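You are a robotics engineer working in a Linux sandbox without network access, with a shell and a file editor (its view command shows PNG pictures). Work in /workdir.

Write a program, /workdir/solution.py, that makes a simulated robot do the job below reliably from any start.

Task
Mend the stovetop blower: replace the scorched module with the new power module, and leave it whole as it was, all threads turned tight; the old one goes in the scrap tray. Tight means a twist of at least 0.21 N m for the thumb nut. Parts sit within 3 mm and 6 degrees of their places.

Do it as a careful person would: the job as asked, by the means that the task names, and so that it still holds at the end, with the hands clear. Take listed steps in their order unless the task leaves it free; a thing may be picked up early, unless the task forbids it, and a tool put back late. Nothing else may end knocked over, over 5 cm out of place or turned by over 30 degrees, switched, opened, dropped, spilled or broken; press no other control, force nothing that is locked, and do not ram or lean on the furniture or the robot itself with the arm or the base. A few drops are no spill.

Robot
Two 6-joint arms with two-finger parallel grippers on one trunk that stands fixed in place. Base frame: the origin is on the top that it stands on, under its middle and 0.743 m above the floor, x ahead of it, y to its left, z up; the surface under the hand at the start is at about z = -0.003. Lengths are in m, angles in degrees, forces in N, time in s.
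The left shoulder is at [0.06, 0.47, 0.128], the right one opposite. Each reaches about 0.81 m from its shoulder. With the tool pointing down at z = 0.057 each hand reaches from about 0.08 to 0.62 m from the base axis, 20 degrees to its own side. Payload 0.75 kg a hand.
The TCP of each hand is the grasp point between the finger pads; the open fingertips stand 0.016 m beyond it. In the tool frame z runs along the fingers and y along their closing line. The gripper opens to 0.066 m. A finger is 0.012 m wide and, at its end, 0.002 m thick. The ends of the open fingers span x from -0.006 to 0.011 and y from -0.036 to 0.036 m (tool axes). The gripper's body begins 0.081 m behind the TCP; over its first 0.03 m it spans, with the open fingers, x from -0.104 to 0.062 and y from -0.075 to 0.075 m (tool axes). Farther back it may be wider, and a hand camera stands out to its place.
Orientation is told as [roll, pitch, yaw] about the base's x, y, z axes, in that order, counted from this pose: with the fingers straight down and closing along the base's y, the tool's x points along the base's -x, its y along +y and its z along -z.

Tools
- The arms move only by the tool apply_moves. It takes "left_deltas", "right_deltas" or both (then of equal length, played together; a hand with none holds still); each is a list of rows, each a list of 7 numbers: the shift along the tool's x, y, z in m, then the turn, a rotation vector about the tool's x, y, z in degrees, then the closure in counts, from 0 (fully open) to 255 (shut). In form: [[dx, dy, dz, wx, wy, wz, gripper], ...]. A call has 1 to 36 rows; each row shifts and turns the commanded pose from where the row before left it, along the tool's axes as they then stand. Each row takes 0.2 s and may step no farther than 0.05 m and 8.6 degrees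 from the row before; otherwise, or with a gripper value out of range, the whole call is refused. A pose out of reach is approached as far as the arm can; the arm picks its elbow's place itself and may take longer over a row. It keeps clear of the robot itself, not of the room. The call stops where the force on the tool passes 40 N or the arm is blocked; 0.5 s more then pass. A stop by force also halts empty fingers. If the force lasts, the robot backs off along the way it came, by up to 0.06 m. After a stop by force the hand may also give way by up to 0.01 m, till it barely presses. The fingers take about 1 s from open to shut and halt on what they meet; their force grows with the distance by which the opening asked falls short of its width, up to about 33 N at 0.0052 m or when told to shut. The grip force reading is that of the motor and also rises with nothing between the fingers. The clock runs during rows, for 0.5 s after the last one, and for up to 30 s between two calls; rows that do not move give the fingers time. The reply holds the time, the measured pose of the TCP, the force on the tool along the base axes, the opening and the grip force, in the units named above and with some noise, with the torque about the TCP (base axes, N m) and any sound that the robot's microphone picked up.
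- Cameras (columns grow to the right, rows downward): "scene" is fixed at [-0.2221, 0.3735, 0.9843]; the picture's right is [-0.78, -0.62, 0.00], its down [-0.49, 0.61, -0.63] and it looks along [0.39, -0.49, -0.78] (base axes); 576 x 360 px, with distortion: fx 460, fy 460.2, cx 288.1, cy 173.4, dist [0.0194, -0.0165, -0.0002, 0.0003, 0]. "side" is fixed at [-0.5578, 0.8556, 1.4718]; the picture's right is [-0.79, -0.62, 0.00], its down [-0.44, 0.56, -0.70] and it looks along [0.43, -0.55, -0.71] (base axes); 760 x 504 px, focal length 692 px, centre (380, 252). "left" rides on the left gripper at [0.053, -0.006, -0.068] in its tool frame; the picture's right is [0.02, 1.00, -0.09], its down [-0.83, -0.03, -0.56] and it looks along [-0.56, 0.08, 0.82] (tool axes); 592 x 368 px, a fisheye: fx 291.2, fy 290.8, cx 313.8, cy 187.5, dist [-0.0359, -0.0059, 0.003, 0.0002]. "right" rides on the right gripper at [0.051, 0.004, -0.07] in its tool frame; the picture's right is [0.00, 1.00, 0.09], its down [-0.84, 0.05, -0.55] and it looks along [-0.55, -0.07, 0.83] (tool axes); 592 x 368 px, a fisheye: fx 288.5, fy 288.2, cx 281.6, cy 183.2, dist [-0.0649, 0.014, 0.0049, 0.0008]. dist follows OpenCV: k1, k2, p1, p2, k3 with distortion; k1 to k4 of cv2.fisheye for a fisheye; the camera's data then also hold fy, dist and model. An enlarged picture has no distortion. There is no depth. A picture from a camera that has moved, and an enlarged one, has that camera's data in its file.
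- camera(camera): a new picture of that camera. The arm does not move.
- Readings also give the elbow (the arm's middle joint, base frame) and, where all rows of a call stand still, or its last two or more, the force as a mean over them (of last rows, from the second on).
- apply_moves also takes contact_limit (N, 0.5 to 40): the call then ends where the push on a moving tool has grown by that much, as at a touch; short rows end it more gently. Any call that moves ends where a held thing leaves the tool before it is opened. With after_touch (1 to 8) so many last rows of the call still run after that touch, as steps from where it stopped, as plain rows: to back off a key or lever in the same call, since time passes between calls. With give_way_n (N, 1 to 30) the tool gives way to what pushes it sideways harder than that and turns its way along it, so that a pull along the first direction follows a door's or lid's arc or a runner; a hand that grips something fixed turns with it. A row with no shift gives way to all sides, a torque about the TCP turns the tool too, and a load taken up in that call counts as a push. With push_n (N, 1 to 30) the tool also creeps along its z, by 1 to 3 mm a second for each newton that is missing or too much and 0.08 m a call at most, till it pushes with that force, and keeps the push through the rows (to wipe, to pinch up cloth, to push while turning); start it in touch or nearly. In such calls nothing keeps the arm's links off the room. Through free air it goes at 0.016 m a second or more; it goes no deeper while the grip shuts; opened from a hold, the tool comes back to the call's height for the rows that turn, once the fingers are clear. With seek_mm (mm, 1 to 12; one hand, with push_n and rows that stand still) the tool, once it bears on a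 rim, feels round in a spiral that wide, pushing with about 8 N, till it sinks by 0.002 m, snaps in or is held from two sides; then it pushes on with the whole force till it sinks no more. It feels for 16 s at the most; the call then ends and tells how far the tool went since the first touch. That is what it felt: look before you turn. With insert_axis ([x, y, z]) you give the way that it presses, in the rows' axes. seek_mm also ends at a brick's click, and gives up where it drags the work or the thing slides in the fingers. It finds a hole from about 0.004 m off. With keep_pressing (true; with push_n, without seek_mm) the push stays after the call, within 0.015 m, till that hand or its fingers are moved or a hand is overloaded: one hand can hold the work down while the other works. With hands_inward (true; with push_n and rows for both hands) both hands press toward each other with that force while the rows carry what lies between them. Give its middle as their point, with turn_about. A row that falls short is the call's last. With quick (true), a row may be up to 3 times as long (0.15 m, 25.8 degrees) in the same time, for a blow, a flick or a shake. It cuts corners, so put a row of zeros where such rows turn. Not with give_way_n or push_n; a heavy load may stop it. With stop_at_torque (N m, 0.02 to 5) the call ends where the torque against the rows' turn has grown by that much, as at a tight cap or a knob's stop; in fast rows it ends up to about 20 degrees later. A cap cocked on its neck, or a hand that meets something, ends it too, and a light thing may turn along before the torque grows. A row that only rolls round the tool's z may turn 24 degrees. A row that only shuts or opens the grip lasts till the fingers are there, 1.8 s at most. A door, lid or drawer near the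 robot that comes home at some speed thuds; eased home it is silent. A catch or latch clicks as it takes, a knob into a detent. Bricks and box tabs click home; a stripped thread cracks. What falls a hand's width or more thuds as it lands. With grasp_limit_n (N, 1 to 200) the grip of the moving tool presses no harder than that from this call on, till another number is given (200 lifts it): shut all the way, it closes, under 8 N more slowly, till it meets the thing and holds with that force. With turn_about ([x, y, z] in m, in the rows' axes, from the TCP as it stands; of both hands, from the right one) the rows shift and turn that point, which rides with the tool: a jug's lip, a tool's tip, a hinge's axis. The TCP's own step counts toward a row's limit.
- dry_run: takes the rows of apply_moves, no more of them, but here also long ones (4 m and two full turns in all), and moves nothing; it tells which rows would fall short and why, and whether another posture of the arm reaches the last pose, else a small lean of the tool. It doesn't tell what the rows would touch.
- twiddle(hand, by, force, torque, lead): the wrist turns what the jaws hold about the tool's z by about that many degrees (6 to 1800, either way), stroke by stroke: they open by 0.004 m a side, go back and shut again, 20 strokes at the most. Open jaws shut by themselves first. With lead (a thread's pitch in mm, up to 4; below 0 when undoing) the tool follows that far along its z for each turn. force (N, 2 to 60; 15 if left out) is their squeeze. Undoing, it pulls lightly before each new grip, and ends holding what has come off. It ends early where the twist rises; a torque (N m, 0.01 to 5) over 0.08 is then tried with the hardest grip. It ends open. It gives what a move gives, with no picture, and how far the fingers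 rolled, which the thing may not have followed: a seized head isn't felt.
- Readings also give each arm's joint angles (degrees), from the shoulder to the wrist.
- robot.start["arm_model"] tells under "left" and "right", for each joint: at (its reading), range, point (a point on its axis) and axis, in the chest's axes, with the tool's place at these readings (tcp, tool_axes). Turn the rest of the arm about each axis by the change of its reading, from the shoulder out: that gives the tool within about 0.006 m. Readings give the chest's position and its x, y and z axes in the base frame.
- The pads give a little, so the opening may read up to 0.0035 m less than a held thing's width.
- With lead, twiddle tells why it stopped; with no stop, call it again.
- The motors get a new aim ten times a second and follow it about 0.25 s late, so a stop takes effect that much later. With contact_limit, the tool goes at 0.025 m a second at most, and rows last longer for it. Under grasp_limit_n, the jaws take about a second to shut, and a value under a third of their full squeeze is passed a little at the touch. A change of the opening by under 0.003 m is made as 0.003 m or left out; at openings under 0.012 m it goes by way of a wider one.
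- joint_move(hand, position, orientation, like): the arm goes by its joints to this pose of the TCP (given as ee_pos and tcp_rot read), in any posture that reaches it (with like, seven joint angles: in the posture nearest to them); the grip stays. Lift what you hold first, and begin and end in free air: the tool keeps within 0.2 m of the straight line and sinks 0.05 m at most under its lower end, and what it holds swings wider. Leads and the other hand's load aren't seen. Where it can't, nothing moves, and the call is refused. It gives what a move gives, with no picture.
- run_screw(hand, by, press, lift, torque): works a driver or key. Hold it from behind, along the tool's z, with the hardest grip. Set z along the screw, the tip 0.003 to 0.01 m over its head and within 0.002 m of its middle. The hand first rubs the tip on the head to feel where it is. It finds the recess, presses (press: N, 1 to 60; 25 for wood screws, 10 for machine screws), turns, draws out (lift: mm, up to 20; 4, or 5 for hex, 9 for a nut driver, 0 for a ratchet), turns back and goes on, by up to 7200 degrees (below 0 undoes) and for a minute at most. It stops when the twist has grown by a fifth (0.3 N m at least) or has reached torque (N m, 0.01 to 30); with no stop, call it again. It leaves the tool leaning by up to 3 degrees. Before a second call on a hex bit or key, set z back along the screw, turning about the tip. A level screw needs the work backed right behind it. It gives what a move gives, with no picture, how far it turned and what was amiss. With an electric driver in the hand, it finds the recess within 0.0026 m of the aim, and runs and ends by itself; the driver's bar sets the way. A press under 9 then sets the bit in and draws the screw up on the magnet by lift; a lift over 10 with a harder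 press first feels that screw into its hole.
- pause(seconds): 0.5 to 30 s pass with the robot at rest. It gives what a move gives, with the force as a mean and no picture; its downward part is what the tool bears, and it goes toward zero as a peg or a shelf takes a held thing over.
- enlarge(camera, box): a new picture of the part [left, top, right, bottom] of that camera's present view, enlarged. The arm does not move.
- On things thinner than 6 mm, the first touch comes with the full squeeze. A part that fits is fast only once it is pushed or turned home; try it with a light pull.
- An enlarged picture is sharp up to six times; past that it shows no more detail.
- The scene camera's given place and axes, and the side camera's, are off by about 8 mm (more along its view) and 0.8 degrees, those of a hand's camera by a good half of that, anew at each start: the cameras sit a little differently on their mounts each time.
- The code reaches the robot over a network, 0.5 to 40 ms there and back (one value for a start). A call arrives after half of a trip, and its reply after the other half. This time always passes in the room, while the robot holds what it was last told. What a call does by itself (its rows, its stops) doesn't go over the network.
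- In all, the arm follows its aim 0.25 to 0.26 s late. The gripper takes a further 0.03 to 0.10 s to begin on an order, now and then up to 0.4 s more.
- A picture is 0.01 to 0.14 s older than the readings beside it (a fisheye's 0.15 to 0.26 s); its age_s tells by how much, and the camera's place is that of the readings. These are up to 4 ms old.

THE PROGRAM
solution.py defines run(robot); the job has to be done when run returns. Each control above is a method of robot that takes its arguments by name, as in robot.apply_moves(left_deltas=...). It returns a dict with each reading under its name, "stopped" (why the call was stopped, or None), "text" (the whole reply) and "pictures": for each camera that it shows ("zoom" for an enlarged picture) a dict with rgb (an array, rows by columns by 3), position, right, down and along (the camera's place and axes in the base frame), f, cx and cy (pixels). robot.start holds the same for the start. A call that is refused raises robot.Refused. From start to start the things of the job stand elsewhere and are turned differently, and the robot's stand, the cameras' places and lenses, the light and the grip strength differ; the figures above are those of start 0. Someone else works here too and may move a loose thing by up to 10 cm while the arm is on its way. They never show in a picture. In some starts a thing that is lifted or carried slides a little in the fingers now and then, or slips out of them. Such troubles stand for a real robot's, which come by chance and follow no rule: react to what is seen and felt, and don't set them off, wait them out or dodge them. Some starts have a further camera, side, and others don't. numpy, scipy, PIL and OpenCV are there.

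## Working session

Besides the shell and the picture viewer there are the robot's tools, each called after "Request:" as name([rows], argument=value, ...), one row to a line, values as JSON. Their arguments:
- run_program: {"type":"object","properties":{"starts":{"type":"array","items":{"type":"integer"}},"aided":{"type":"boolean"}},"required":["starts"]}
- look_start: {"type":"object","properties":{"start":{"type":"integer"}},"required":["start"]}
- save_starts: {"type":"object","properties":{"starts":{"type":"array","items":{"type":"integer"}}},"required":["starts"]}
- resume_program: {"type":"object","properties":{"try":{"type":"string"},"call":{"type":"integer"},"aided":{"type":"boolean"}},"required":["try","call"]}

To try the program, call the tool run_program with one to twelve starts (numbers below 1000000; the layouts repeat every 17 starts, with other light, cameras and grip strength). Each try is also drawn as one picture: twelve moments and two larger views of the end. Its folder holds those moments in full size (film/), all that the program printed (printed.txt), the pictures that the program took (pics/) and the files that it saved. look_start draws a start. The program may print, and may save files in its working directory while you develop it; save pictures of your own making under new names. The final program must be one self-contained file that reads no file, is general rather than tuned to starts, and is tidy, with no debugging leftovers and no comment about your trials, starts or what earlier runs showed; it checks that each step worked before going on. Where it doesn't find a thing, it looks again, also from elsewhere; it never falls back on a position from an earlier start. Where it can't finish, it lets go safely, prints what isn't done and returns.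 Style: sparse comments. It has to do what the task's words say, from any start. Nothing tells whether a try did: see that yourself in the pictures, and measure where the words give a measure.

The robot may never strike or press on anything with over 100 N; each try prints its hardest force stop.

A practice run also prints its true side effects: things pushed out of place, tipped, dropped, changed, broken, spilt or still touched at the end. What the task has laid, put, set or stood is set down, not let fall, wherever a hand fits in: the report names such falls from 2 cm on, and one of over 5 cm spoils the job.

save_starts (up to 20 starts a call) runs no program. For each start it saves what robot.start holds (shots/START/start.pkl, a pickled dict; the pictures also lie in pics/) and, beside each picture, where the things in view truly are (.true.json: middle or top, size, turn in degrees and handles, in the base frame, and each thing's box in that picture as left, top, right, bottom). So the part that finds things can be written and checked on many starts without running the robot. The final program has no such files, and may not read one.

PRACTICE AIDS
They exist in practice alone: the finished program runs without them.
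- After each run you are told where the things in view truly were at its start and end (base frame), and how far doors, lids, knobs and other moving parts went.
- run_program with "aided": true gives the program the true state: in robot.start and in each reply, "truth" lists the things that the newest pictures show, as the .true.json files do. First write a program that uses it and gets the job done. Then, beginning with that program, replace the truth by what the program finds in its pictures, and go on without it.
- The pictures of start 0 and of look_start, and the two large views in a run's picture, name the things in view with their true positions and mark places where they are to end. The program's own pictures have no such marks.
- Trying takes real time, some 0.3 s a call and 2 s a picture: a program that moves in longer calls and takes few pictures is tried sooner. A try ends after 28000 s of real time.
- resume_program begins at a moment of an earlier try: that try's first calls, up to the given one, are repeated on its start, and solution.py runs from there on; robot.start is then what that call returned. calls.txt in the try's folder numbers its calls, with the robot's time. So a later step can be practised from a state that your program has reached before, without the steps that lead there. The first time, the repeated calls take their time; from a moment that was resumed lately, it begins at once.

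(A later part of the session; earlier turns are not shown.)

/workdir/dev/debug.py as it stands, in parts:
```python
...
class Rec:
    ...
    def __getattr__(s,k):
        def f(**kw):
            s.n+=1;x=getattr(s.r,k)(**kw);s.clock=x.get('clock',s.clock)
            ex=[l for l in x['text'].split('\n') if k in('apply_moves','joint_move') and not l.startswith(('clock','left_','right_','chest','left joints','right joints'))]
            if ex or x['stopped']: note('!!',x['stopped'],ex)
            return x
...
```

Request:
run_program(starts=[85,86,87,88,90,91,92,95,96,97,100,101])

```text
start 85: the program ran to its end; ended at 1954 s after 886 calls; force stops 0; side effects: none; picture: runs/027_start85/film.png
truly, at the start (base frame, m): blower foot middle [0.129, 0.068, 0.077], turned -10.0 degrees; power module middle [0.099, -0.051, 0.003], turned -172.0 degrees; copper plate middle [0.129, 0.068, 0.093], turned -10.0 degrees; heat sink middle [0.129, 0.068, 0.117], turned -10.0 degrees; motor bracket middle [0.126, 0.055, 0.156], turned -10.0 degrees; propeller middle [0.121, 0.025, 0.162], turned -10.0 degrees; thumb nut middle [0.078, 0.077, 0.152], turned -10.0 degrees; thumb nut middle [0.179, 0.059, 0.153], turned 65.0 degrees; scorched module middle [0.129, 0.068, 0.083], turned -10.0 degrees; scrap top [0.069, -0.234, 0.0], turned 6.0 degrees; leaflet middle [0.449, 0.2, 0.136], turned -81.0 degrees; scrap tray middle [0.069, -0.234, 0.009], turned 6.0 degrees
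truly, at the end (base frame, m): blower foot middle [0.139, 0.061, 0.077], turned -64.0 degrees; power module middle [0.14, 0.061, 0.083], turned 116.0 degrees; copper plate middle [0.14, 0.062, 0.094], turned -64.0 degrees; heat sink middle [0.14, 0.061, 0.117], turned -64.0 degrees; motor bracket middle [0.128, 0.054, 0.157], turned -64.0 degrees; propeller middle [0.101, 0.041, 0.163], turned -64.0 degrees; thumb nut middle [0.117, 0.108, 0.155], turned -116.0 degrees; thumb nut middle [0.162, 0.015, 0.151], turned 64.0 degrees; scorched module middle [0.072, -0.237, 0.007], turned 97.0 degrees; scrap top [0.069, -0.234, 0.0], turned 6.0 degrees; leaflet middle [0.449, 0.2, 0.136], turned -81.0 degrees; scrap tray middle [0.069, -0.234, 0.009], turned 6.0 degrees
Trying again: stopped in row 7 (left hand): the held thing left the tool; the commanded pose is now the measured one
Trying again: stopped in row 32 (left hand): the held thing left the tool; the commanded pose is now the measured one
done 886 1573

start 86: the program ran to its end; ended at 1147 s after 457 calls; force stops 0; side effects: none; picture: runs/027_start86/film.png
truly, at the start (base frame, m): blower foot middle [0.257, -0.101, 0.076], turned -91.0 degrees; power module middle [0.273, 0.095, -0.001], turned 111.0 degrees; copper plate middle [0.257, -0.101, 0.093], turned -91.0 degrees; heat sink middle [0.257, -0.101, 0.117], turned -91.0 degrees; motor bracket middle [0.243, -0.101, 0.158], turned -91.0 degrees; propeller middle [0.212, -0.1, 0.164], turned -91.0 degrees; thumb nut middle [0.259, -0.048, 0.155], turned -61.0 degrees; thumb nut middle [0.256, -0.154, 0.154], turned -91.0 degrees; scorched module middle [0.257, -0.101, 0.082], turned -91.0 degrees; scrap top [0.218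, -0.299, -0.004], turned -89.0 degrees; leaflet middle [0.481, 0.306, 0.118], turned -78.0 degrees; scrap tray middle [0.218, -0.299, 0.004], turned -89.0 degrees
truly, at the end (base frame, m): blower foot middle [0.256, -0.101, 0.076], turned -91.0 degrees; power module middle [0.255, -0.101, 0.082], turned -1.0 degrees; copper plate middle [0.255, -0.102, 0.093], turned -91.0 degrees; heat sink middle [0.256, -0.101, 0.117], turned -92.0 degrees; motor bracket middle [0.025, -0.153, 0.035], turned -131.0 degrees; propeller middle [0.012, -0.148, 0.007], turned -131.0 degrees; thumb nut middle [-0.002, -0.186, 0.0], turned -107.0 degrees; thumb nut middle [-0.026, -0.135, 0.0], turned -63.0 degrees; scorched module middle [0.219, -0.306, 0.003], turned 1.0 degrees; scrap top [0.218, -0.299, -0.004], turned -89.0 degrees; scrap tray middle [0.218, -0.299, 0.004], turned -89.0 degrees; leaflet middle [0.481, 0.306, 0.118], turned -78.0 degrees
Trying again: stopped in row 28 (right hand): the held thing left the tool; the commanded pose is now the measured one
FAILED at 457 put_on motor bracket Trouble("the motor bracket can't be found")

start 87: the program ran to its end; ended at 1782 s after 777 calls; force stops 0; side effects: none; picture: runs/027_start87/film.png
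truly, at the start (base frame, m): blower foot middle [0.135, -0.053, 0.081], turned -68.0 degrees; power module middle [0.151, 0.073, 0.002], turned -180.0 degrees; copper plate middle [0.135, -0.053, 0.097], turned -68.0 degrees; heat sink middle [0.135, -0.053, 0.122], turned -68.0 degrees; motor bracket middle [0.122, -0.058, 0.164], turned -68.0 degrees; propeller middle [0.092, -0.07, 0.17], turned -68.0 degrees; thumb nut middle [0.115, -0.003, 0.161], turned -135.0 degrees; thumb nut middle [0.155, -0.104, 0.162], turned 54.0 degrees; scrap top [0.136, -0.288, 0.0], turned -87.0 degrees; leaflet middle [0.446, 0.212, 0.12], turned -99.0 degrees; scrap tray middle [0.136, -0.288, 0.008], turned -87.0 degrees
truly, at the end (base frame, m): blower foot middle [0.133, -0.049, 0.081], turned -75.0 degrees; power module middle [0.134, -0.048, 0.087], turned 15.0 degrees; copper plate middle [0.134, -0.049, 0.098], turned -75.0 degrees; heat sink middle [0.133, -0.049, 0.123], turned -76.0 degrees; motor bracket middle [0.121, -0.053, 0.164], turned -75.0 degrees; propeller middle [0.09, -0.061, 0.17], turned -75.0 degrees; thumb nut middle [0.12, 0.003, 0.161], turned 85.0 degrees; thumb nut middle [0.147, -0.101, 0.159], turned 107.0 degrees; scorched module middle [0.134, -0.295, 0.006], turned -177.0 degrees; scrap top [0.136, -0.288, 0.0], turned -87.0 degrees; scrap tray middle [0.136, -0.288, 0.008], turned -87.0 degrees; leaflet middle [0.446, 0.212, 0.12], turned -99.0 degrees
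done 777 1537

start 88: the program ran to its end; ended at 1466 s after 609 calls; force stops 0; side effects: the hand isn't clear of sf nut2; picture: runs/027_start88/film.png
truly, at the start (base frame, m): blower foot middle [0.248, 0.117, 0.078], turned -110.0 degrees; power module middle [0.112, 0.013, 0.0], turned 177.0 degrees; copper plate middle [0.248, 0.117, 0.095], turned -110.0 degrees; heat sink middle [0.248, 0.117, 0.119], turned -110.0 degrees; motor bracket middle [0.235, 0.122, 0.161], turned -110.0 degrees; propeller middle [0.205, 0.133, 0.167], turned -110.0 degrees; thumb nut middle [0.266, 0.168, 0.157], turned 0.0 degrees; thumb nut middle [0.229, 0.067, 0.156], turned -110.0 degrees; scorched module middle [0.248, 0.117, 0.084], turned -110.0 degrees; scrap top [0.051, -0.173, -0.002], turned -88.0 degrees; leaflet middle [0.466, 0.385, 0.132], turned -84.0 degrees
truly, at the end (base frame, m): blower foot middle [0.237, 0.132, 0.078], turned -121.0 degrees; power module middle [0.238, 0.132, 0.084], turned 59.0 degrees; copper plate middle [0.238, 0.132, 0.095], turned -120.0 degrees; heat sink middle [0.237, 0.131, 0.119], turned -120.0 degrees; motor bracket middle [0.225, 0.138, 0.161], turned -120.0 degrees; propeller middle [0.198, 0.154, 0.167], turned -120.0 degrees; thumb nut middle [0.0, 0.204, 0.002], turned 18.0 degrees; thumb nut middle [0.21, 0.085, 0.16], turned -83.0 degrees; scorched module middle [0.051, -0.174, 0.004], turned 92.0 degrees; scrap top [0.051, -0.173, -0.002], turned -88.0 degrees; scrap tray middle [0.051, -0.173, 0.006], turned -88.0 degrees; leaflet middle [0.466, 0.385, 0.132], turned -84.0 degrees
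Trying again: the fingers missed the scorched module
Trying again: a pose was out of reach
Trying again: there is no clear way for the arm
Trying again: there is no clear way for the arm
FAILED at 609 tighten second nut Trouble('there is no clear way for the arm')

start 90: the program ran to its end; ended at 957 s after 379 calls; force stops 0; side effects: none; picture: runs/027_start90/film.png
truly, at the start (base frame, m): blower foot middle [0.2, 0.204, 0.074], turned -121.0 degrees; power module middle [0.098, -0.159, -0.001], turned -124.0 degrees; copper plate middle [0.2, 0.204, 0.09], turned -121.0 degrees; heat sink middle [0.2, 0.204, 0.114], turned -121.0 degrees; motor bracket middle [0.188, 0.211, 0.153], turned -121.0 degrees; propeller middle [0.162, 0.227, 0.159], turned -121.0 degrees; thumb nut middle [0.226, 0.249, 0.151], turned -158.0 degrees; thumb nut middle [0.173, 0.16, 0.151], turned -180.0 degrees; scorched module middle [0.2, 0.204, 0.08], turned -121.0 degrees; scrap top [0.155, -0.021, -0.003], turned -62.0 degrees; leaflet middle [0.447, 0.245, 0.127], turned -97.0 degrees
truly, at the end (base frame, m): blower foot middle [0.196, 0.203, 0.074], turned -119.0 degrees; power module middle [0.196, 0.203, 0.08], turned -29.0 degrees; copper plate middle [0.196, 0.202, 0.09], turned -119.0 degrees; heat sink middle [0.033, 0.281, 0.012], turned 150.0 degrees; motor bracket middle [0.035, 0.165, 0.027], turned -30.0 degrees; propeller middle [0.025, 0.149, 0.052], turned -30.0 degrees; thumb nut middle [0.231, 0.359, 0.0], turned -25.0 degrees; thumb nut middle [0.091, 0.082, 0.0], turned 73.0 degrees; scorched module middle [0.15, -0.017, 0.003], turned -152.0 degrees; scrap top [0.155, -0.021, -0.003], turned -62.0 degrees; leaflet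 middle [0.447, 0.245, 0.127], turned -97.0 degrees; scrap tray middle [0.155, -0.021, 0.005], turned -62.0 degrees
Trying again: stopped in row 31 (right hand): the held thing left the tool; the commanded pose is now the measured one
Trying again: stopped in row 4 (left hand): the held thing left the tool; the commanded pose is now the measured one
Trying again: the hand can't get at the copper plate
Trying again: the hand can't get at the copper plate
FAILED at 379 put_on copper plate Trouble("the hand can't get at the copper plate")

start 91: the program ran to its end; ended at 1710 s after 776 calls; force stops 0; side effects: none; picture: runs/027_start91/film.png
truly, at the start (base frame, m): blower foot middle [0.285, 0.029, 0.07], turned -86.0 degrees; power module middle [0.08, 0.072, 0.0], turned 7.0 degrees; copper plate middle [0.285, 0.029, 0.086], turned -86.0 degrees; heat sink middle [0.285, 0.029, 0.108], turned -86.0 degrees; motor bracket middle [0.273, 0.028, 0.146], turned -86.0 degrees; propeller middle [0.244, 0.026, 0.151], turned -86.0 degrees; thumb nut middle [0.282, 0.078, 0.142], turned -86.0 degrees; thumb nut middle [0.289, -0.02, 0.143], turned -161.0 degrees; scorched module middle [0.285, 0.029, 0.076], turned -86.0 degrees; scrap top [0.147, -0.274, -0.002], turned -79.0 degrees; leaflet middle [0.462, 0.165, 0.121], turned -95.0 degrees; scrap tray middle [0.147, -0.274, 0.006], turned -79.0 degrees
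truly, at the end (base frame, m): blower foot middle [0.307, 0.02, 0.07], turned -110.0 degrees; power module middle [0.308, 0.021, 0.076], turned -110.0 degrees; copper plate middle [0.307, 0.021, 0.086], turned -110.0 degrees; heat sink middle [0.307, 0.02, 0.109], turned -110.0 degrees; motor bracket middle [0.296, 0.024, 0.146], turned -110.0 degrees; propeller middle [0.268, 0.033, 0.151], turned -110.0 degrees; thumb nut middle [0.324, 0.066, 0.144], turned -81.0 degrees; thumb nut middle [0.291, -0.025, 0.141], turned 158.0 degrees; scorched module middle [0.145, -0.279, 0.004], turned 11.0 degrees; scrap top [0.147, -0.274, -0.002], turned -79.0 degrees; scrap tray middle [0.147, -0.274, 0.006], turned -79.0 degrees; leaflet middle [0.466, 0.165, 0.121], turned -94.0 degrees
done 776 1381

start 92: the program ran to its end; ended at 2569 s after 1077 calls; force stops 0; side effects: none; picture: runs/027_start92/film.png
truly, at the start (base frame, m): blower foot middle [0.199, 0.185, 0.067], turned -107.0 degrees; power module middle [0.172, -0.008, -0.003], turned -82.0 degrees; copper plate middle [0.199, 0.185, 0.082], turned -107.0 degrees; heat sink middle [0.199, 0.185, 0.105], turned -107.0 degrees; motor bracket middle [0.187, 0.188, 0.142], turned -107.0 degrees; propeller middle [0.159, 0.197, 0.148], turned -107.0 degrees; thumb nut middle [0.213, 0.231, 0.14], turned 102.0 degrees; thumb nut middle [0.185, 0.138, 0.138], turned -107.0 degrees; scorched module middle [0.199, 0.185, 0.073], turned -107.0 degrees; scrap top [0.223, -0.11, -0.005], turned 130.0 degrees; leaflet middle [0.398, 0.236, 0.123], turned -94.0 degrees
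truly, at the end (base frame, m): blower foot middle [0.202, 0.194, 0.067], turned -125.0 degrees; power module middle [0.203, 0.194, 0.073], turned -35.0 degrees; copper plate middle [0.202, 0.194, 0.083], turned -125.0 degrees; heat sink middle [0.202, 0.193, 0.106], turned -125.0 degrees; motor bracket middle [0.192, 0.2, 0.143], turned -125.0 degrees; propeller middle [0.168, 0.216, 0.148], turned -125.0 degrees; thumb nut middle [0.23, 0.233, 0.142], turned 131.0 degrees; thumb nut middle [0.174, 0.154, 0.137], turned 178.0 degrees; scorched module middle [0.224, -0.112, 0.001], turned -50.0 degrees; scrap top [0.223, -0.11, -0.005], turned 130.0 degrees; leaflet middle [0.398, 0.236, 0.123], turned -94.0 degrees
done 1077 2175

start 95: the program ran to its end; ended at 595 s after 226 calls; force stops 0; side effects: sf sink is still touched; picture: runs/027_start95/film.png
truly, at the start (base frame, m): blower foot middle [0.131, 0.097, 0.071], turned -32.0 degrees; power module middle [0.106, -0.274, 0.004], turned 159.0 degrees; copper plate middle [0.131, 0.097, 0.085], turned -32.0 degrees; heat sink middle [0.131, 0.097, 0.107], turned -32.0 degrees; motor bracket middle [0.125, 0.087, 0.142], turned -32.0 degrees; propeller middle [0.11, 0.063, 0.147], turned -32.0 degrees; thumb nut middle [0.092, 0.122, 0.14], turned 25.0 degrees; thumb nut middle [0.17, 0.072, 0.14], turned -42.0 degrees; scorched module middle [0.131, 0.097, 0.076], turned -32.0 degrees; scrap top [0.254, -0.13, 0.002], turned 128.0 degrees; leaflet middle [0.421, 0.205, 0.123], turned -103.0 degrees
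truly, at the end (base frame, m): blower foot middle [0.131, 0.091, 0.071], turned -31.0 degrees; power module middle [0.106, -0.274, 0.004], turned 159.0 degrees; copper plate middle [0.131, 0.091, 0.085], turned -31.0 degrees; heat sink middle [0.131, 0.09, 0.187], turned -31.0 degrees; motor bracket middle [0.175, 0.241, 0.029], turned -29.0 degrees; propeller middle [0.167, 0.226, 0.052], turned -29.0 degrees; thumb nut middle [0.076, 0.22, 0.005], turned 82.0 degrees; thumb nut middle [0.251, 0.301, 0.005], turned 2.0 degrees; scorched module middle [0.131, 0.091, 0.076], turned -31.0 degrees; scrap top [0.254, -0.13, 0.002], turned 128.0 degrees; scrap tray middle [0.254, -0.13, 0.01], turned 128.0 degrees; leaflet middle [0.421, 0.205, 0.123], turned -103.0 degrees
Trying again: there is no clear way for the arm
Trying again: there is no clear way for the arm
Trying again: there is no clear way for the arm
FAILED at 226 take_off heat sink Trouble('there is no clear way for the arm')

start 96: the program ran to its end; ended at 1521 s after 706 calls; force stops 1, the hardest at 44 N; side effects: none; picture: runs/027_start96/film.png
truly, at the start (base frame, m): blower foot middle [0.154, -0.141, 0.067], turned -108.0 degrees; power module middle [0.111, 0.012, 0.0], turned 51.0 degrees; copper plate middle [0.154, -0.141, 0.081], turned -108.0 degrees; heat sink middle [0.154, -0.141, 0.102], turned -108.0 degrees; motor bracket middle [0.143, -0.138, 0.138], turned -108.0 degrees; propeller middle [0.117, -0.129, 0.143], turned -108.0 degrees; thumb nut middle [0.169, -0.097, 0.136], turned 8.0 degrees; thumb nut middle [0.14, -0.185, 0.134], turned -108.0 degrees; scorched module middle [0.154, -0.141, 0.072], turned -108.0 degrees; scrap top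 [0.023, -0.307, -0.002], turned -163.0 degrees; scrap tray middle [0.023, -0.307, 0.006], turned -163.0 degrees; leaflet middle [0.46, 0.161, 0.135], turned -97.0 degrees
truly, at the end (base frame, m): blower foot middle [0.145, -0.136, 0.067], turned -136.0 degrees; power module middle [0.145, -0.136, 0.072], turned 44.0 degrees; copper plate middle [0.145, -0.136, 0.082], turned -136.0 degrees; heat sink middle [0.144, -0.136, 0.103], turned -136.0 degrees; motor bracket middle [0.136, -0.128, 0.139], turned -136.0 degrees; propeller middle [0.117, -0.108, 0.144], turned -136.0 degrees; thumb nut middle [0.178, -0.104, 0.136], turned -35.0 degrees; thumb nut middle [0.111, -0.168, 0.134], turned -101.0 degrees; scorched module middle [0.026, -0.311, 0.003], turned -72.0 degrees; scrap top [0.023, -0.307, -0.002], turned -163.0 degrees; leaflet middle [0.46, 0.161, 0.135], turned -97.0 degrees; scrap tray middle [0.023, -0.307, 0.006], turned -163.0 degrees
Trying again: stopped in row 11 (right hand): the force on the tool passed its limit at 44 N (the readings are from after the stop); the commanded pose is now the measured one
done 706 1382

start 97: the program ran to its end; ended at 1820 s after 952 calls; force stops 0; side effects: none; picture: runs/027_start97/film.png
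truly, at the start (base frame, m): blower foot middle [0.092, -0.126, 0.072], turned -137.0 degrees; power module middle [0.207, -0.093, 0.004], turned -137.0 degrees; heat sink middle [0.092, -0.126, 0.108], turned -137.0 degrees; motor bracket middle [0.084, -0.117, 0.144], turned -137.0 degrees; propeller middle [0.064, -0.097, 0.15], turned -137.0 degrees; thumb nut middle [0.126, -0.094, 0.141], turned -137.0 degrees; thumb nut middle [0.058, -0.159, 0.141], turned 100.0 degrees; scrap top [0.237, -0.335, 0.003], turned -92.0 degrees; leaflet middle [0.39, 0.294, 0.133], turned -91.0 degrees; scrap tray middle [0.237, -0.335, 0.011], turned -92.0 degrees
truly, at the end (base frame, m): blower foot middle [0.09, -0.091, 0.072], turned 154.0 degrees; power module middle [0.09, -0.091, 0.078], turned -26.0 degrees; copper plate middle [0.089, -0.092, 0.088], turned 154.0 degrees; heat sink middle [0.089, -0.091, 0.109], turned 154.0 degrees; motor bracket middle [0.094, -0.079, 0.145], turned 154.0 degrees; propeller middle [0.106, -0.054, 0.15], turned 154.0 degrees; thumb nut middle [0.132, -0.112, 0.144], turned 171.0 degrees; thumb nut middle [0.047, -0.07, 0.139], turned 51.0 degrees; scorched module middle [0.236, -0.338, 0.008], turned 178.0 degrees; scrap top [0.237, -0.335, 0.003], turned -92.0 degrees; leaflet middle [0.39, 0.294, 0.133], turned -91.0 degrees; scrap tray middle [0.237, -0.335, 0.011], turned -92.0 degrees
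done 952 1562

start 100: the program ran to its end; ended at 2492 s after 1194 calls; force stops 0; side effects: the hand isn't clear of sf motor; picture: runs/027_start100/film.png
truly, at the start (base frame, m): blower foot middle [0.163, -0.01, 0.07], turned -66.0 degrees; power module middle [0.177, 0.148, 0.003], turned 120.0 degrees; copper plate middle [0.163, -0.01, 0.084], turned -66.0 degrees; heat sink middle [0.163, -0.01, 0.105], turned -66.0 degrees; motor bracket middle [0.152, -0.015, 0.141], turned -66.0 degrees; propeller middle [0.127, -0.026, 0.146], turned -66.0 degrees; thumb nut middle [0.145, 0.032, 0.137], turned -66.0 degrees; thumb nut middle [0.182, -0.052, 0.139], turned 33.0 degrees; scorched module middle [0.163, -0.01, 0.075], turned -66.0 degrees; scrap top [0.196, -0.244, 0.001], turned -96.0 degrees; scrap tray middle [0.196, -0.244, 0.009], turned -96.0 degrees; leaflet middle [0.394, 0.283, 0.129], turned -91.0 degrees
truly, at the end (base frame, m): blower foot middle [0.202, 0.04, 0.07], turned -4.0 degrees; power module middle [0.202, 0.04, 0.075], turned -95.0 degrees; copper plate middle [0.202, 0.04, 0.085], turned -5.0 degrees; heat sink middle [0.203, 0.04, 0.106], turned -4.0 degrees; motor bracket middle [0.202, 0.028, 0.142], turned -5.0 degrees; propeller middle [0.2, 0.001, 0.147], turned -5.0 degrees; thumb nut middle [0.156, 0.043, 0.139], turned -153.0 degrees; thumb nut middle [0.249, 0.036, 0.136], turned -47.0 degrees; scorched module middle [0.193, -0.244, 0.007], turned 174.0 degrees; scrap top [0.196, -0.244, 0.001], turned -96.0 degrees; scrap tray middle [0.196, -0.244, 0.009], turned -96.0 degrees; leaflet middle [0.394, 0.283, 0.129], turned -91.0 degrees
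Trying again: the blower has moved
Trying again: the blower has moved
Trying again: the blower has moved
FAILED at 1194 tighten first nut Trouble("the first nut doesn't come tight")

start 101: the program ran to its end; ended at 1830 s after 845 calls; force stops 0; side effects: none; picture: runs/027_start101/film.png
truly, at the start (base frame, m): blower foot middle [0.161, 0.017, 0.072], turned -108.0 degrees; power module middle [0.199, 0.189, 0.005], turned -54.0 degrees; copper plate middle [0.161, 0.017, 0.087], turned -107.0 degrees; heat sink middle [0.161, 0.017, 0.109], turned -107.0 degrees; motor bracket middle [0.149, 0.02, 0.145], turned -107.0 degrees; propeller middle [0.122, 0.029, 0.15], turned -107.0 degrees; thumb nut middle [0.175, 0.061, 0.142], turned -11.0 degrees; thumb nut middle [0.147, -0.028, 0.141], turned -107.0 degrees; scorched module middle [0.161, 0.017, 0.078], turned -107.0 degrees; scrap top [0.09, -0.226, 0.003], turned -23.0 degrees; leaflet middle [0.446, 0.29, 0.139], turned -86.0 degrees; scrap tray middle [0.09, -0.226, 0.011], turned -23.0 degrees
truly, at the end (base frame, m): blower foot middle [0.177, 0.065, 0.072], turned 157.0 degrees; power module middle [0.178, 0.064, 0.078], turned 66.0 degrees; copper plate middle [0.178, 0.065, 0.088], turned 157.0 degrees; heat sink middle [0.177, 0.065, 0.11], turned 157.0 degrees; motor bracket middle [0.181, 0.076, 0.146], turned 157.0 degrees; propeller middle [0.191, 0.101, 0.151], turned 157.0 degrees; thumb nut middle [0.22, 0.046, 0.145], turned -32.0 degrees; thumb nut middle [0.134, 0.083, 0.14], turned 106.0 degrees; scorched module middle [0.091, -0.224, 0.008], turned 67.0 degrees; scrap top [0.09, -0.226, 0.003], turned -23.0 degrees; scrap tray middle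 [0.09, -0.226, 0.011], turned -23.0 degrees
Trying again: stopped in row 9 (left hand): the held thing left the tool; the commanded pose is now the measured one
Trying again: the fingers missed the copper plate
Trying again: the blower has moved
Trying again: the hand doesn't fit where it has to go
Trying again: the hand doesn't fit where it has to go
FAILED at 845 tighten first nut Trouble("the hand doesn't fit where it has to go")
```

```bash
cd /workdir && cat > tw <<'E'
#!/usr/bin/env python3
# tw RUNGLOB : compact view of nut work
import sys,glob,re,numpy as np
for d in sorted(glob.glob('/workdir/runs/'+sys.argv[1])):
    print('##',d.split('start')[1],end='');on=False
    for l in open(d+'/log.txt'):
        w=l.replace('[',' ').replace(']',' ').split()
        if len(w)<2: continue
        if w[1]=='=====':
            on=w[2]=='tighten' or (len(sys.argv)>2 and 'nut' in w)
            if on: print('\n'+w[0],*w[2:4],end=': ')
        if not on: continue
        if w[1]=='step': print('%d'%round(100*(0.225*float(w[3])+float(w[4])/10)/2),end=' ')
        if w[1]=='misfit': print('<%s>'%w[-4],end=' ')
        if w[1]=='look' and w[2]=='blower' and (abs(float(w[-1]))>2 or max(abs(float(w[-6])),abs(float(w[-5])))>3): print('(%d,%d,%d°)'%tuple(round(float(w[k])) for k in(-6,-5,-1)),end=' ')
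        if w[1] in('!!','AGAIN'): print('{'+w[0],l.split(None,1)[1].strip()[:70]+'}',end=' ')
    print()
E
chmod +x tw; ./tw '027*start8[57]' 1; ./tw '027*start9[167]' 1
```

```text
## 85
75 take_off first: <0.5> <0.6> <1.2> <1.8> <2.4> <3.1> <3.8> <4.4> <5.0> <5.6> <6.2> <6.4> <9.3> 
150 take_off second: <2.0> <2.4> <2.7> <3.3> <3.9> <4.6> <4.9> <5.4> <6.0> <6.4> <6.5> <8.6> 
577 put_on second: <6.9> 
611 tighten second: <6.9> <6.2> <5.2> <4.0> <2.9> <1.8> <1.4> 4 7 9 7 8 6 <1.3> 6 8 5 6 6 6 <1.0> 6 8 9 13 13 14 <1.1> 18 16 19 -2 20 18 22 15 <1.1> 22 21 25 23 23 22 28 30 26 28 27 26 28 26 23 22 26 22 (2,1,-3°) <1.0> 28 25 28 32 34 36 39 39 39 38 40 40 39 41 39 44 (3,3,-5°) <0.7> 
745 put_on first: {757 !! stopped in row 7 (left hand): the held thing left the tool; the com} {758 AGAIN stopped in row 7 (left hand): the held thing left the tool; the } <4.2> 
794 tighten first: <4.3> <4.6> <5.0> (2,3,-3°) <4.9> (3,0,-4°) <4.9> (3,0,-5°) <5.0> {848 !! stopped in row 32 (left hand): the held thing left the tool; the co} {849 AGAIN stopped in row 32 (left hand): the held thing left the tool; the} (14,1,-6°) <1.4> 29 31 34 36 34 35 41 38 44 <2.3> 
## 87
74 take_off first: <1.1> <1.4> <2.2> <3.1> <3.6> <4.7> <5.2> <5.7> <6.5> <6.8> <7.7> <8.1> <8.2> <13.0> 
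165 take_off second: <3.3> <4.0> <4.9> <5.5> <6.2> <6.8> <7.7> <8.2> <8.7> <9.1> <9.6> <10.0> <9.2> <12.0> 
441 put_on second: <7.7> 
479 tighten second: <8.6> <8.1> <7.5> <6.3> <5.2> <3.6> <2.7> <1.5> 12 9 17 16 14 20 <1.0> 14 19 27 28 21 25 24 22 23 27 25 24 21 <0.8> 11 24 27 25 28 25 17 18 23 57 <0.4> 
560 put_on first: <7.1> 
589 tighten first: <6.5> <5.9> <5.1> <3.8> <2.6> <1.8> <1.8> <1.7> <1.5> <1.5> (0,2,-5°) <1.4> 17 15 20 <1.3> 15 15 21 <1.5> 19 19 18 <1.5> 23 25 22 24 23 20 21 20 <1.4> 2 23 23 26 29 <1.4> 27 25 23 24 26 26 29 26 <1.2> 25 22 26 21 12 12 4 13 <1.0> 29 23 27 29 30 32 32 31 <1.1> 33 27 27 26 24 23 19 <1.0> 37 34 37 35 39 39 40 30 <0.9> 
## 91
74 take_off first: <0.3> <0.6> <0.9> <1.7> <2.3> <2.8> <3.4> <4.1> <4.8> <5.4> <5.9> <6.0> <7.1> <6.5> <6.5> <6.3> <10.9> 
167 take_off second: <1.9> <2.6> <3.3> <3.8> <4.4> <5.1> <5.6> <6.2> <6.3> <11.7> 
470 put_on second: <6.5> 
506 tighten second: <6.4> <5.8> <4.7> <3.9> <3.1> <2.4> (7,6,-11°) <1.3> 18 21 18 21 21 25 25 25 24 23 25 24 21 20 20 <0.9> -3 17 21 20 24 19 20 26 23 21 21 22 24 <0.7> 25 21 21 26 26 38 35 29 17 <0.3> 11 51 (6,-2,-9°) <0.8> 
633 put_on first: <5.3> 
675 tighten first: <4.9> <3.5> <2.1> <1.2> 9 11 13 <1.0> 19 13 13 <1.1> 7 13 32 <0.9> 13 14 11 <0.8> 23 25 16 13 7 1 17 22 <0.9> 17 12 39 <0.5> 
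## 96
76 take_off first: <1.7> <2.2> <2.6> <3.2> <3.6> <4.3> <4.7> <5.6> <5.8> <11.5> 
131 take_off second: <0.8> <1.1> <1.4> <2.2> <2.5> <3.3> <3.7> <4.5> <4.9> <5.8> <6.2> <6.6> <6.5> <9.3> 
429 put_on second: {430 !! None ['stops so far: 1, the hardest at 44 N']} {431 !! None ['stops so far: 1, the hardest at 44 N']} {433 !! None ['stops so far: 1, the hardest at 44 N']} {434 !! None ['stops so far: 1, the hardest at 44 N']} {435 !! None ['stops so far: 1, the hardest at 44 N']} {436 !! None ['stops so far: 1, the hardest at 44 N']} {437 !! None ['stops so far: 1, the hardest at 44 N']} {439 !! None ['stops so far: 1, the hardest at 44 N']} {442 !! None ['stops so far: 1, the hardest at 44 N']} {443 !! None ['stops so far: 1, the hardest at 44 N']} {444 !! None ['stops so far: 1, the hardest at 44 N']} {445 !! None ['stops so far: 1, the hardest at 44 N']} {447 !! None ['stops so far: 1, the hardest at 44 N']} {448 !! None ['stops so far: 1, the hardest at 44 N']} {449 !! None ['stops so far: 1, the hardest at 44 N']} {450 !! None ['stops so far: 1, the hardest at 44 N']} {451 !! None ['stops so far: 1, the hardest at 44 N']} <5.6> 
452 tighten second: {453 !! None ['stops so far: 1, the hardest at 44 N']} {454 !! None ['stops so far: 1, the hardest at 44 N']} <5.7> {456 !! None ['stops so far: 1, the hardest at 44 N']} {457 !! None ['stops so far: 1, the hardest at 44 N']} {458 !! None ['stops so far: 1, the hardest at 44 N']} {459 !! None ['stops so far: 1, the hardest at 44 N']} {460 !! None ['stops so far: 1, the hardest at 44 N']} {461 !! None ['stops so far: 1, the hardest at 44 N']} {462 !! None ['stops so far: 1, the hardest at 44 N']} <5.8> {464 !! None ['stops so far: 1, the hardest at 44 N']} {465 !! None ['stops so far: 1, the hardest at 44 N']} <5.2> {467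 !! None ['stops so far: 1, the hardest at 44 N']} {468 !! None ['stops so far: 1, the hardest at 44 N']} <4.2> {470 !! None ['stops so far: 1, the hardest at 44 N']} {471 !! None ['stops so far: 1, the hardest at 44 N']} <2.6> {473 !! None ['stops so far: 1, the hardest at 44 N']} {474 !! None ['stops so far: 1, the hardest at 44 N']} <1.9> {476 !! None ['stops so far: 1, the hardest at 44 N']} <1.6> {478 !! None ['stops so far: 1, the hardest at 44 N']} <1.6> {480 !! None ['stops so far: 1, the hardest at 44 N']} <1.7> {482 !! None ['stops so far: 1, the hardest at 44 N']} {483 !! None ['stops so far: 1, the hardest at 44 N']} {484 !! None ['stops so far: 1, the hardest at 44 N']} {485 !! None ['stops so far: 1, the hardest at 44 N']} {486 !! None ['stops so far: 1, the hardest at 44 N']} {487 !! None ['stops so far: 1, the hardest at 44 N']} {488 !! None ['stops so far: 1, the hardest at 44 N']} <1.5> {490 !! None ['stops so far: 1, the hardest at 44 N']} <1.4> {492 !! None ['stops so far: 1, the hardest at 44 N']} {493 !! None ['stops so far: 1, the hardest at 44 N']} {494 !! None ['stops so far: 1, the hardest at 44 N']} 13 {495 !! None ['stops so far: 1, the hardest at 44 N']} 17 {496 !! None ['stops so far: 1, the hardest at 44 N']} 17 {497 !! None ['stops so far: 1, the hardest at 44 N']} 16 {498 !! None ['stops so far: 1, the hardest at 44 N']} 25 {499 !! None ['stops so far: 1, the hardest at 44 N']} 23 {500 !! None ['stops so far: 1, the hardest at 44 N']} 26 {501 !! None ['stops so far: 1, the hardest at 44 N']} 21 {502 !! None ['stops so far: 1, the hardest at 44 N']} {503 !! None ['stops so far: 1, the hardest at 44 N']} <1.3> {505 !! None ['stops so far: 1, the hardest at 44 N']} {506 !! None ['stops so far: 1, the hardest at 44 N']} {507 !! None ['stops so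 far: 1, the hardest at 44 N']} {508 !! None ['stops so far: 1, the hardest at 44 N']} {509 !! None ['stops so far: 1, the hardest at 44 N']} {510 !! None ['stops so far: 1, the hardest at 44 N']} {511 !! None ['stops so far: 1, the hardest at 44 N']} {512 !! None ['stops so far: 1, the hardest at 44 N']} 17 {513 !! None ['stops so far: 1, the hardest at 44 N']} 10 {514 !! None ['stops so far: 1, the hardest at 44 N']} 20 {515 !! None ['stops so far: 1, the hardest at 44 N']} 22 {516 !! None ['stops so far: 1, the hardest at 44 N']} 22 {517 !! None ['stops so far: 1, the hardest at 44 N']} 20 {518 !! None ['stops so far: 1, the hardest at 44 N']} 19 {519 !! None ['stops so far: 1, the hardest at 44 N']} 19 {520 !! None ['stops so far: 1, the hardest at 44 N']} 20 {521 !! None ['stops so far: 1, the hardest at 44 N']} 21 {522 !! None ['stops so far: 1, the hardest at 44 N']} 21 {523 !! None ['stops so far: 1, the hardest at 44 N']} 24 {524 !! None ['stops so far: 1, the hardest at 44 N']} 18 {525 !! None ['stops so far: 1, the hardest at 44 N']} {526 !! None ['stops so far: 1, the hardest at 44 N']} <1.5> {528 !! None ['stops so far: 1, the hardest at 44 N']} {529 !! None ['stops so far: 1, the hardest at 44 N']} {530 !! None ['stops so far: 1, the hardest at 44 N']} {531 !! None ['stops so far: 1, the hardest at 44 N']} {532 !! None ['stops so far: 1, the hardest at 44 N']} {533 !! None ['stops so far: 1, the hardest at 44 N']} {534 !! None ['stops so far: 1, the hardest at 44 N']} {535 !! None ['stops so far: 1, the hardest at 44 N']} {536 !! None ['stops so far: 1, the hardest at 44 N']} {537 !! None ['stops so far: 1, the hardest at 44 N']} {538 !! None ['stops so far: 1, the hardest at 44 N']} 22 {539 !! None ['stops so far: 1, the hardest at 44 N']} 11 {540 !! None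 ['stops so far: 1, the hardest at 44 N']} 10 {541 !! None ['stops so far: 1, the hardest at 44 N']} 17 {542 !! None ['stops so far: 1, the hardest at 44 N']} 8 {543 !! None ['stops so far: 1, the hardest at 44 N']} 3 {544 !! None ['stops so far: 1, the hardest at 44 N']} 10 {545 !! None ['stops so far: 1, the hardest at 44 N']} 23 {546 !! None ['stops so far: 1, the hardest at 44 N']} 20 {547 !! None ['stops so far: 1, the hardest at 44 N']} 21 {548 !! None ['stops so far: 1, the hardest at 44 N']} 19 {549 !! None ['stops so far: 1, the hardest at 44 N']} 21 {550 !! None ['stops so far: 1, the hardest at 44 N']} 20 {551 !! None ['stops so far: 1, the hardest at 44 N']} 17 {552 !! None ['stops so far: 1, the hardest at 44 N']} 17 {553 !! None ['stops so far: 1, the hardest at 44 N']} 48 {554 !! None ['stops so far: 1, the hardest at 44 N']} {555 !! None ['stops so far: 1, the hardest at 44 N']} <1.1> {557 !! None ['stops so far: 1, the hardest at 44 N']} {558 !! None ['stops so far: 1, the hardest at 44 N']} 
558 put_on first: {559 !! None ['stops so far: 1, the hardest at 44 N']} {560 !! None ['stops so far: 1, the hardest at 44 N']} {562 !! None ['stops so far: 1, the hardest at 44 N']} {563 !! None ['stops so far: 1, the hardest at 44 N']} {564 !! None ['stops so far: 1, the hardest at 44 N']} {565 !! None ['stops so far: 1, the hardest at 44 N']} {566 !! None ['stops so far: 1, the hardest at 44 N']} {568 !! None ['stops so far: 1, the hardest at 44 N']} {571 !! None ['stops so far: 1, the hardest at 44 N']} {572 !! None ['stops so far: 1, the hardest at 44 N']} {573 !! None ['stops so far: 1, the hardest at 44 N']} {574 !! None ['stops so far: 1, the hardest at 44 N']} {575 !! None ['stops so far: 1, the hardest at 44 N']} {576 !! None ['stops so far: 1, the hardest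 at 44 N']} {577 !! None ['stops so far: 1, the hardest at 44 N']} {578 !! None ['stops so far: 1, the hardest at 44 N']} {579 !! None ['stops so far: 1, the hardest at 44 N']} {580 !! None ['stops so far: 1, the hardest at 44 N']} {581 !! None ['stops so far: 1, the hardest at 44 N']} {582 !! None ['stops so far: 1, the hardest at 44 N']} {583 !! None ['stops so far: 1, the hardest at 44 N']} {584 !! None ['stops so far: 1, the hardest at 44 N']} {585 !! None ['stops so far: 1, the hardest at 44 N']} {587 !! None ['stops so far: 1, the hardest at 44 N']} {588 !! None ['stops so far: 1, the hardest at 44 N']} {589 !! None ['stops so far: 1, the hardest at 44 N']} {590 !! None ['stops so far: 1, the hardest at 44 N']} {591 !! None ['stops so far: 1, the hardest at 44 N']} <3.1> 
592 tighten first: {593 !! None ['stops so far: 1, the hardest at 44 N']} {594 !! None ['stops so far: 1, the hardest at 44 N']} <3.8> {596 !! None ['stops so far: 1, the hardest at 44 N']} {597 !! None ['stops so far: 1, the hardest at 44 N']} {598 !! None ['stops so far: 1, the hardest at 44 N']} {599 !! None ['stops so far: 1, the hardest at 44 N']} {600 !! None ['stops so far: 1, the hardest at 44 N']} {601 !! None ['stops so far: 1, the hardest at 44 N']} {602 !! None ['stops so far: 1, the hardest at 44 N']} {603 !! None ['stops so far: 1, the hardest at 44 N']} <2.4> {605 !! None ['stops so far: 1, the hardest at 44 N']} {606 !! None ['stops so far: 1, the hardest at 44 N']} {607 !! None ['stops so far: 1, the hardest at 44 N']} <1.5> {609 !! None ['stops so far: 1, the hardest at 44 N']} {610 !! None ['stops so far: 1, the hardest at 44 N']} {611 !! None ['stops so far: 1, the hardest at 44 N']} 3 {612 !! None ['stops so far: 1, the hardest at 44 N']} 8 {613 !! None ['stops so far: 1, the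 hardest at 44 N']} 5 {614 !! None ['stops so far: 1, the hardest at 44 N']} 4 {615 !! None ['stops so far: 1, the hardest at 44 N']} {616 !! None ['stops so far: 1, the hardest at 44 N']} <1.6> {618 !! None ['stops so far: 1, the hardest at 44 N']} <1.5> {620 !! None ['stops so far: 1, the hardest at 44 N']} {621 !! None ['stops so far: 1, the hardest at 44 N']} {622 !! None ['stops so far: 1, the hardest at 44 N']} {623 !! None ['stops so far: 1, the hardest at 44 N']} {624 !! None ['stops so far: 1, the hardest at 44 N']} {625 !! None ['stops so far: 1, the hardest at 44 N']} {626 !! None ['stops so far: 1, the hardest at 44 N']} <1.5> {628 !! None ['stops so far: 1, the hardest at 44 N']} <1.5> {630 !! None ['stops so far: 1, the hardest at 44 N']} {631 !! None ['stops so far: 1, the hardest at 44 N']} {632 !! None ['stops so far: 1, the hardest at 44 N']} 11 {633 !! None ['stops so far: 1, the hardest at 44 N']} 13 {634 !! None ['stops so far: 1, the hardest at 44 N']} 22 {635 !! None ['stops so far: 1, the hardest at 44 N']} 17 {636 !! None ['stops so far: 1, the hardest at 44 N']} 10 {637 !! None ['stops so far: 1, the hardest at 44 N']} {638 !! None ['stops so far: 1, the hardest at 44 N']} <1.2> {640 !! None ['stops so far: 1, the hardest at 44 N']} {641 !! None ['stops so far: 1, the hardest at 44 N']} {642 !! None ['stops so far: 1, the hardest at 44 N']} 11 {643 !! None ['stops so far: 1, the hardest at 44 N']} 12 {644 !! None ['stops so far: 1, the hardest at 44 N']} 26 {645 !! None ['stops so far: 1, the hardest at 44 N']} 27 {646 !! None ['stops so far: 1, the hardest at 44 N']} 9 {647 !! None ['stops so far: 1, the hardest at 44 N']} {648 !! None ['stops so far: 1, the hardest at 44 N']} <1.4> {650 !! None ['stops so far: 1, the hardest at 44 N']} {651 !!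 None ['stops so far: 1, the hardest at 44 N']} {652 !! None ['stops so far: 1, the hardest at 44 N']} {653 !! None ['stops so far: 1, the hardest at 44 N']} {654 !! None ['stops so far: 1, the hardest at 44 N']} {655 !! None ['stops so far: 1, the hardest at 44 N']} {656 !! None ['stops so far: 1, the hardest at 44 N']} 13 {657 !! None ['stops so far: 1, the hardest at 44 N']} 14 {658 !! None ['stops so far: 1, the hardest at 44 N']} 33 {659 !! None ['stops so far: 1, the hardest at 44 N']} 26 {660 !! None ['stops so far: 1, the hardest at 44 N']} 32 {661 !! None ['stops so far: 1, the hardest at 44 N']} {662 !! None ['stops so far: 1, the hardest at 44 N']} <1.0> {664 !! None ['stops so far: 1, the hardest at 44 N']} {665 !! None ['stops so far: 1, the hardest at 44 N']} {666 !! None ['stops so far: 1, the hardest at 44 N']} 25 {667 !! None ['stops so far: 1, the hardest at 44 N']} 31 {668 !! None ['stops so far: 1, the hardest at 44 N']} 33 {669 !! None ['stops so far: 1, the hardest at 44 N']} 24 {670 !! None ['stops so far: 1, the hardest at 44 N']} 35 {671 !! None ['stops so far: 1, the hardest at 44 N']} 27 {672 !! None ['stops so far: 1, the hardest at 44 N']} 32 {673 !! None ['stops so far: 1, the hardest at 44 N']} 32 {674 !! None ['stops so far: 1, the hardest at 44 N']} 31 {675 !! None ['stops so far: 1, the hardest at 44 N']} 33 {676 !! None ['stops so far: 1, the hardest at 44 N']} {677 !! None ['stops so far: 1, the hardest at 44 N']} (-2,2,-4°) <1.0> {679 !! None ['stops so far: 1, the hardest at 44 N']} {680 !! None ['stops so far: 1, the hardest at 44 N']} {681 !! None ['stops so far: 1, the hardest at 44 N']} 34 {682 !! None ['stops so far: 1, the hardest at 44 N']} 30 {683 !! None ['stops so far: 1, the hardest at 44 N']} 31 {684 !! None ['stops so far: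 1, the hardest at 44 N']} 31 {685 !! None ['stops so far: 1, the hardest at 44 N']} 31 {686 !! None ['stops so far: 1, the hardest at 44 N']} 34 {687 !! None ['stops so far: 1, the hardest at 44 N']} 35 {688 !! None ['stops so far: 1, the hardest at 44 N']} 36 {689 !! None ['stops so far: 1, the hardest at 44 N']} 34 {690 !! None ['stops so far: 1, the hardest at 44 N']} 33 {691 !! None ['stops so far: 1, the hardest at 44 N']} {692 !! None ['stops so far: 1, the hardest at 44 N']} (-1,1,-2°) <0.8> {694 !! None ['stops so far: 1, the hardest at 44 N']} {695 !! None ['stops so far: 1, the hardest at 44 N']} {696 !! None ['stops so far: 1, the hardest at 44 N']} 32 {697 !! None ['stops so far: 1, the hardest at 44 N']} 35 {698 !! None ['stops so far: 1, the hardest at 44 N']} 39 {699 !! None ['stops so far: 1, the hardest at 44 N']} 27 {700 !! None ['stops so far: 1, the hardest at 44 N']} 25 {701 !! None ['stops so far: 1, the hardest at 44 N']} {702 !! None ['stops so far: 1, the hardest at 44 N']} (-10,7,-13°) <1.1> {704 !! None ['stops so far: 1, the hardest at 44 N']} {705 !! None ['stops so far: 1, the hardest at 44 N']} 
## 97
73 take_off first: <0.3> <0.7> <1.1> <1.5> <2.3> <3.0> <3.6> <4.1> <4.7> <5.2> <5.5> <5.5> <10.2> 
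146 take_off second: <1.3> <1.5> <2.0> <2.6> <3.0> <3.6> <4.3> <5.1> <5.5> <5.5> <9.1> 
435 put_on second: <5.6> 
459 tighten second: <4.8> <4.2> <3.2> <2.4> <1.5> <1.1> 3 11 8 8 5 8 <1.0> 6 3 2 6 7 5 <0.7> 4 9 7 4 11 13 <0.4> 7 5 7 12 4 8 <0.5> 4 5 4 7 9 16 <0.5> 7 6 5 4 6 12 <0.3> 7 11 13 15 5 19 <0.4> 9 18 23 19 29 22 22 21 24 21 25 23 21 <0.2> 0 24 25 31 27 26 32 34 27 34 37 31 32 32 33 (0,0,-3°) <-0.3> 19 9 29 28 31 28 30 36 31 35 29 32 25 (4,-5,-10°) <0.0> 2 35 54 <-0.3> 
664 put_on first: <5.4> 
694 tighten first: <4.8> (5,-2,-3°) <1.5> 21 20 20 16 10 8 6 5 <1.2> 13 12 29 <0.6> 24 13 8 8 12 14 14 7 (-2,3,-5°) <-0.0> 29 26 21 25 16 16 6 4 <-0.4> 34 15 (-3,8,-10°) <0.2> 16 17 30 <-0.2> 26 20 16 17 12 4 11 12 <-0.5> 36 34 12 (-1,8,-11°) <-0.1> 10 14 14 <-0.3> 7 -5 35 <-0.5> 20 12 21 <-0.7> 29 25 33 37 29 21 (-4,13,-11°) <-0.0> 17 17 36 (-1,2,-3°) <-0.5> 22 19 15 8 3 13 24 29 <-0.5> 28 21 28 22 13 16 7 4 <-0.4> 44 (2,7,-8°) <0.5> 
```

View /workdir/runs/027_start92/film.png

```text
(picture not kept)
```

```bash
cd /workdir && sed -i "s/'left joints','right joints'/'left joints','right joints','stops so far'/" dev/debug.py && sed -i "/stops so far/{/!! None/d}" runs/027*/log.txt
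./lg '027*start97' 700 760 | cut -c1-90; head -c 600 runs/027_start97/calls.txt; ls runs/027_start97
```

```text
707 off centre [-.4 -1.1 1.2] 32.00
711 look blower .50 [4.7 -2.2 2.1 .4 -.3 -3.0]
711 misfit first nut .66 [.2 -.4 1.5 .6 0 0]
711 off centre [-4.9 5.6 -1.3] 32.80
721 step -6 .98 1.90 23.20 [.2 -.9 -.6]
722 step -2 1.01 1.70 23.20 [-.3 -.3 -.6]
723 step 2 .99 1.80 23.20 [-.5 -.1 -.8]
724 step 6 .96 1.00 23.20 [-.6 .3 -.9]
725 step 10 .56 .70 23.00 [-.7 .2 -1.1]
726 step 14 .37 .70 22.60 [-.7 .2 -1.4]
727 step 18 .05 1.00 22.40 [-.6 -.1 -1.6]
728 step 20 .17 .60 22.20 [-.6 -.1 -1.7]
731 look blower .55 [-.7 .4 .1 -.1 -.1 -.7]
731 misfit first nut .71 [0 -.2 1.2 0 -.1 0]
731 off centre [.5 -.4 -1.8] 32.20
741 step -6 .81 .80 21.60 [.1 .6 1.2]
742 step 8 .66 1.00 21.60 [.2 .8 1.0]
743 step 20 1.37 2.70 21.60 [.1 .8 1.0]
746 look blower .55 [1.4 .8 .3 .1 -.4 .1]
746 misfit first nut .68 [.1 -.3 .6 .4 -.3 0]
746 off centre [-.5 -.6 .4] 32.80
749 step -6 1.30 1.90 22.40 [-.9 -.1 .9]
750 step -2 .51 1.40 22.40 [-.9 -.1 .8]
751 step 2 .25 1.00 22.40 [-.9 0 .8]
752 step 6 .44 .60 22.40 [-.9 0 .8]
753 step 10 .46 1.30 22.40 [-.8 -.2 .9]
754 step 14 .67 1.30 22.40 [-.9 -.2 .8]
755 step 18 .61 1.40 22.40 [-.9 -.2 .8]
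756 step 20 .09 1.10 22.40 [-.9 -.1 .8]
759 look blower .61 [-2.2 2.9 .6 0 -.3 -5.4]
759 misfit first nut .69 [0 -.3 0 .3 -.4 0]
759 off centre [-.2 .8 -.4] 32.40
1 1.2 s joint_move
2 2.2 s joint_move
3 5.8 s apply_moves
4 5.8 s camera
5 9.0 s apply_moves
6 9.0 s camera
7 12.0 s apply_moves
8 12.0 s camera
9 16.8 s apply_moves
10 16.8 s camera
11 20.3 s apply_moves
12 20.4 s camera
13 24.7 s apply_moves
14 28.3 s apply_moves
15 28.3 s camera
16 31.5 s apply_moves
17 31.5 s camera
18 34.5 s apply_moves
19 34.5 s camera
20 39.9 s apply_moves
21 39.9 s camera
22 43.5 s apply_moves
23 43.5 s camera
24 47.9 s apply_moves
25 53.7 s apply_moves
26 53.7 s camera
27 59.1 s apply_moves
28 65.2 s apply_moves
29 65.2 s enlarge
30 69.0 s apply_moves
31 69.0 s enlargcalls.txt
dbg
film
film.png
log.txt
pics
printed.txt
solution.py
```

```bash
cd /workdir && ./tw '027*start92'; ./tw '027*start88'; ./tw '027*start101' | cut -c1-900; ./sh_ 3 0.7 '97:069*misfit,070*misfit' '85:081*misfit,083*misfit'
```

```text
## 92
523 tighten second: <7.2> <6.4> <5.4> <4.5> <3.3> <2.3> <1.5> <1.1> 5 8 6 <1.0> 4 7 6 <0.8> 11 6 6 <0.7> 12 8 6 <0.6> 8 7 5 <0.6> 13 7 5 <0.7> 9 9 10 <0.6> 13 10 11 <0.6> 10 7 13 <0.6> 10 11 10 <0.5> 11 12 6 <0.7> 10 15 12 <0.5> 12 19 14 <0.5> 11 20 19 <0.6> 22 22 25 26 23 <0.7> 21 20 21 24 23 <0.6> 18 6 16 <0.6> 21 18 20 19 14 <0.5> 28 29 30 32 29 <0.7> 6 31 26 <0.7> 14 20 21 <0.6> 21 18 15 -2 19 <0.6> 21 18 13 8 3 <0.5> 24 22 20 14 9 <0.5> 23 23 23 26 22 <0.4> 36 35 38 36 36 <0.1> 
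893 tighten first: <7.1> <6.8> <6.2> <5.8> <5.5> <5.1> <4.9> <4.7> <4.5> <4.3> <4.0> <3.7> <3.4> <3.1> <2.9> (0,2,-4°) <2.2> <1.9> <1.6> <1.2> 1 17 33 (-2,1,-3°) <1.2> 27 24 23 13 13 4 6 13 <1.2> 33 30 26 25 16 <1.1> 35 24 27 27 15 <1.3> 17 20 43 (-2,0,-2°) <1.0> 
## 88
569 tighten second: <7.5> <6.8> (-8,11,-10°) <4.9> {599 !! None ['left hand out of reach, approached as far as the arm can: ro} {600 AGAIN a pose was out of reach} {603 AGAIN there is no clear way for the arm} {606 AGAIN there is no clear way for the arm} 
## 101
505 tighten second: <7.3> (2,1,-2°) <6.5> <5.3> <4.3> <2.8> <1.9> <1.4> 13 9 9 9 13 9 <1.3> 13 11 11 5 16 9 <1.1> 12 12 12 12 13 15 <0.7> 12 14 14 10 14 13 <0.6> 9 10 16 15 16 14 <0.4> 13 11 10 15 16 13 <0.3> 21 18 19 18 20 23 24 21 18 22 22 24 26 25 25 30 21 19 <0.2> 23 24 24 24 24 28 28 31 27 25 29 32 30 32 35 30 34 29 <0.3> 21 13 20 18 24 30 28 34 31 35 38 37 38 36 38 39 37 29 (5,5,-10°) <0.1> 
730 tighten first: <3.5> (4,-2,-1°) <2.8> (4,-1,-2°) <1.9> (4,-3,-6°) <1.8> (6,-4,-5°) <1.8> (-1,0,2°) {790 AGAIN the blower has moved} (-1,0,2°) {809 AGAIN the hand doesn't fit where it has to go} (0,0,2°) {827 AGAIN the hand doesn't fit where it has to go} (-1,-1,4°) 
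4
```

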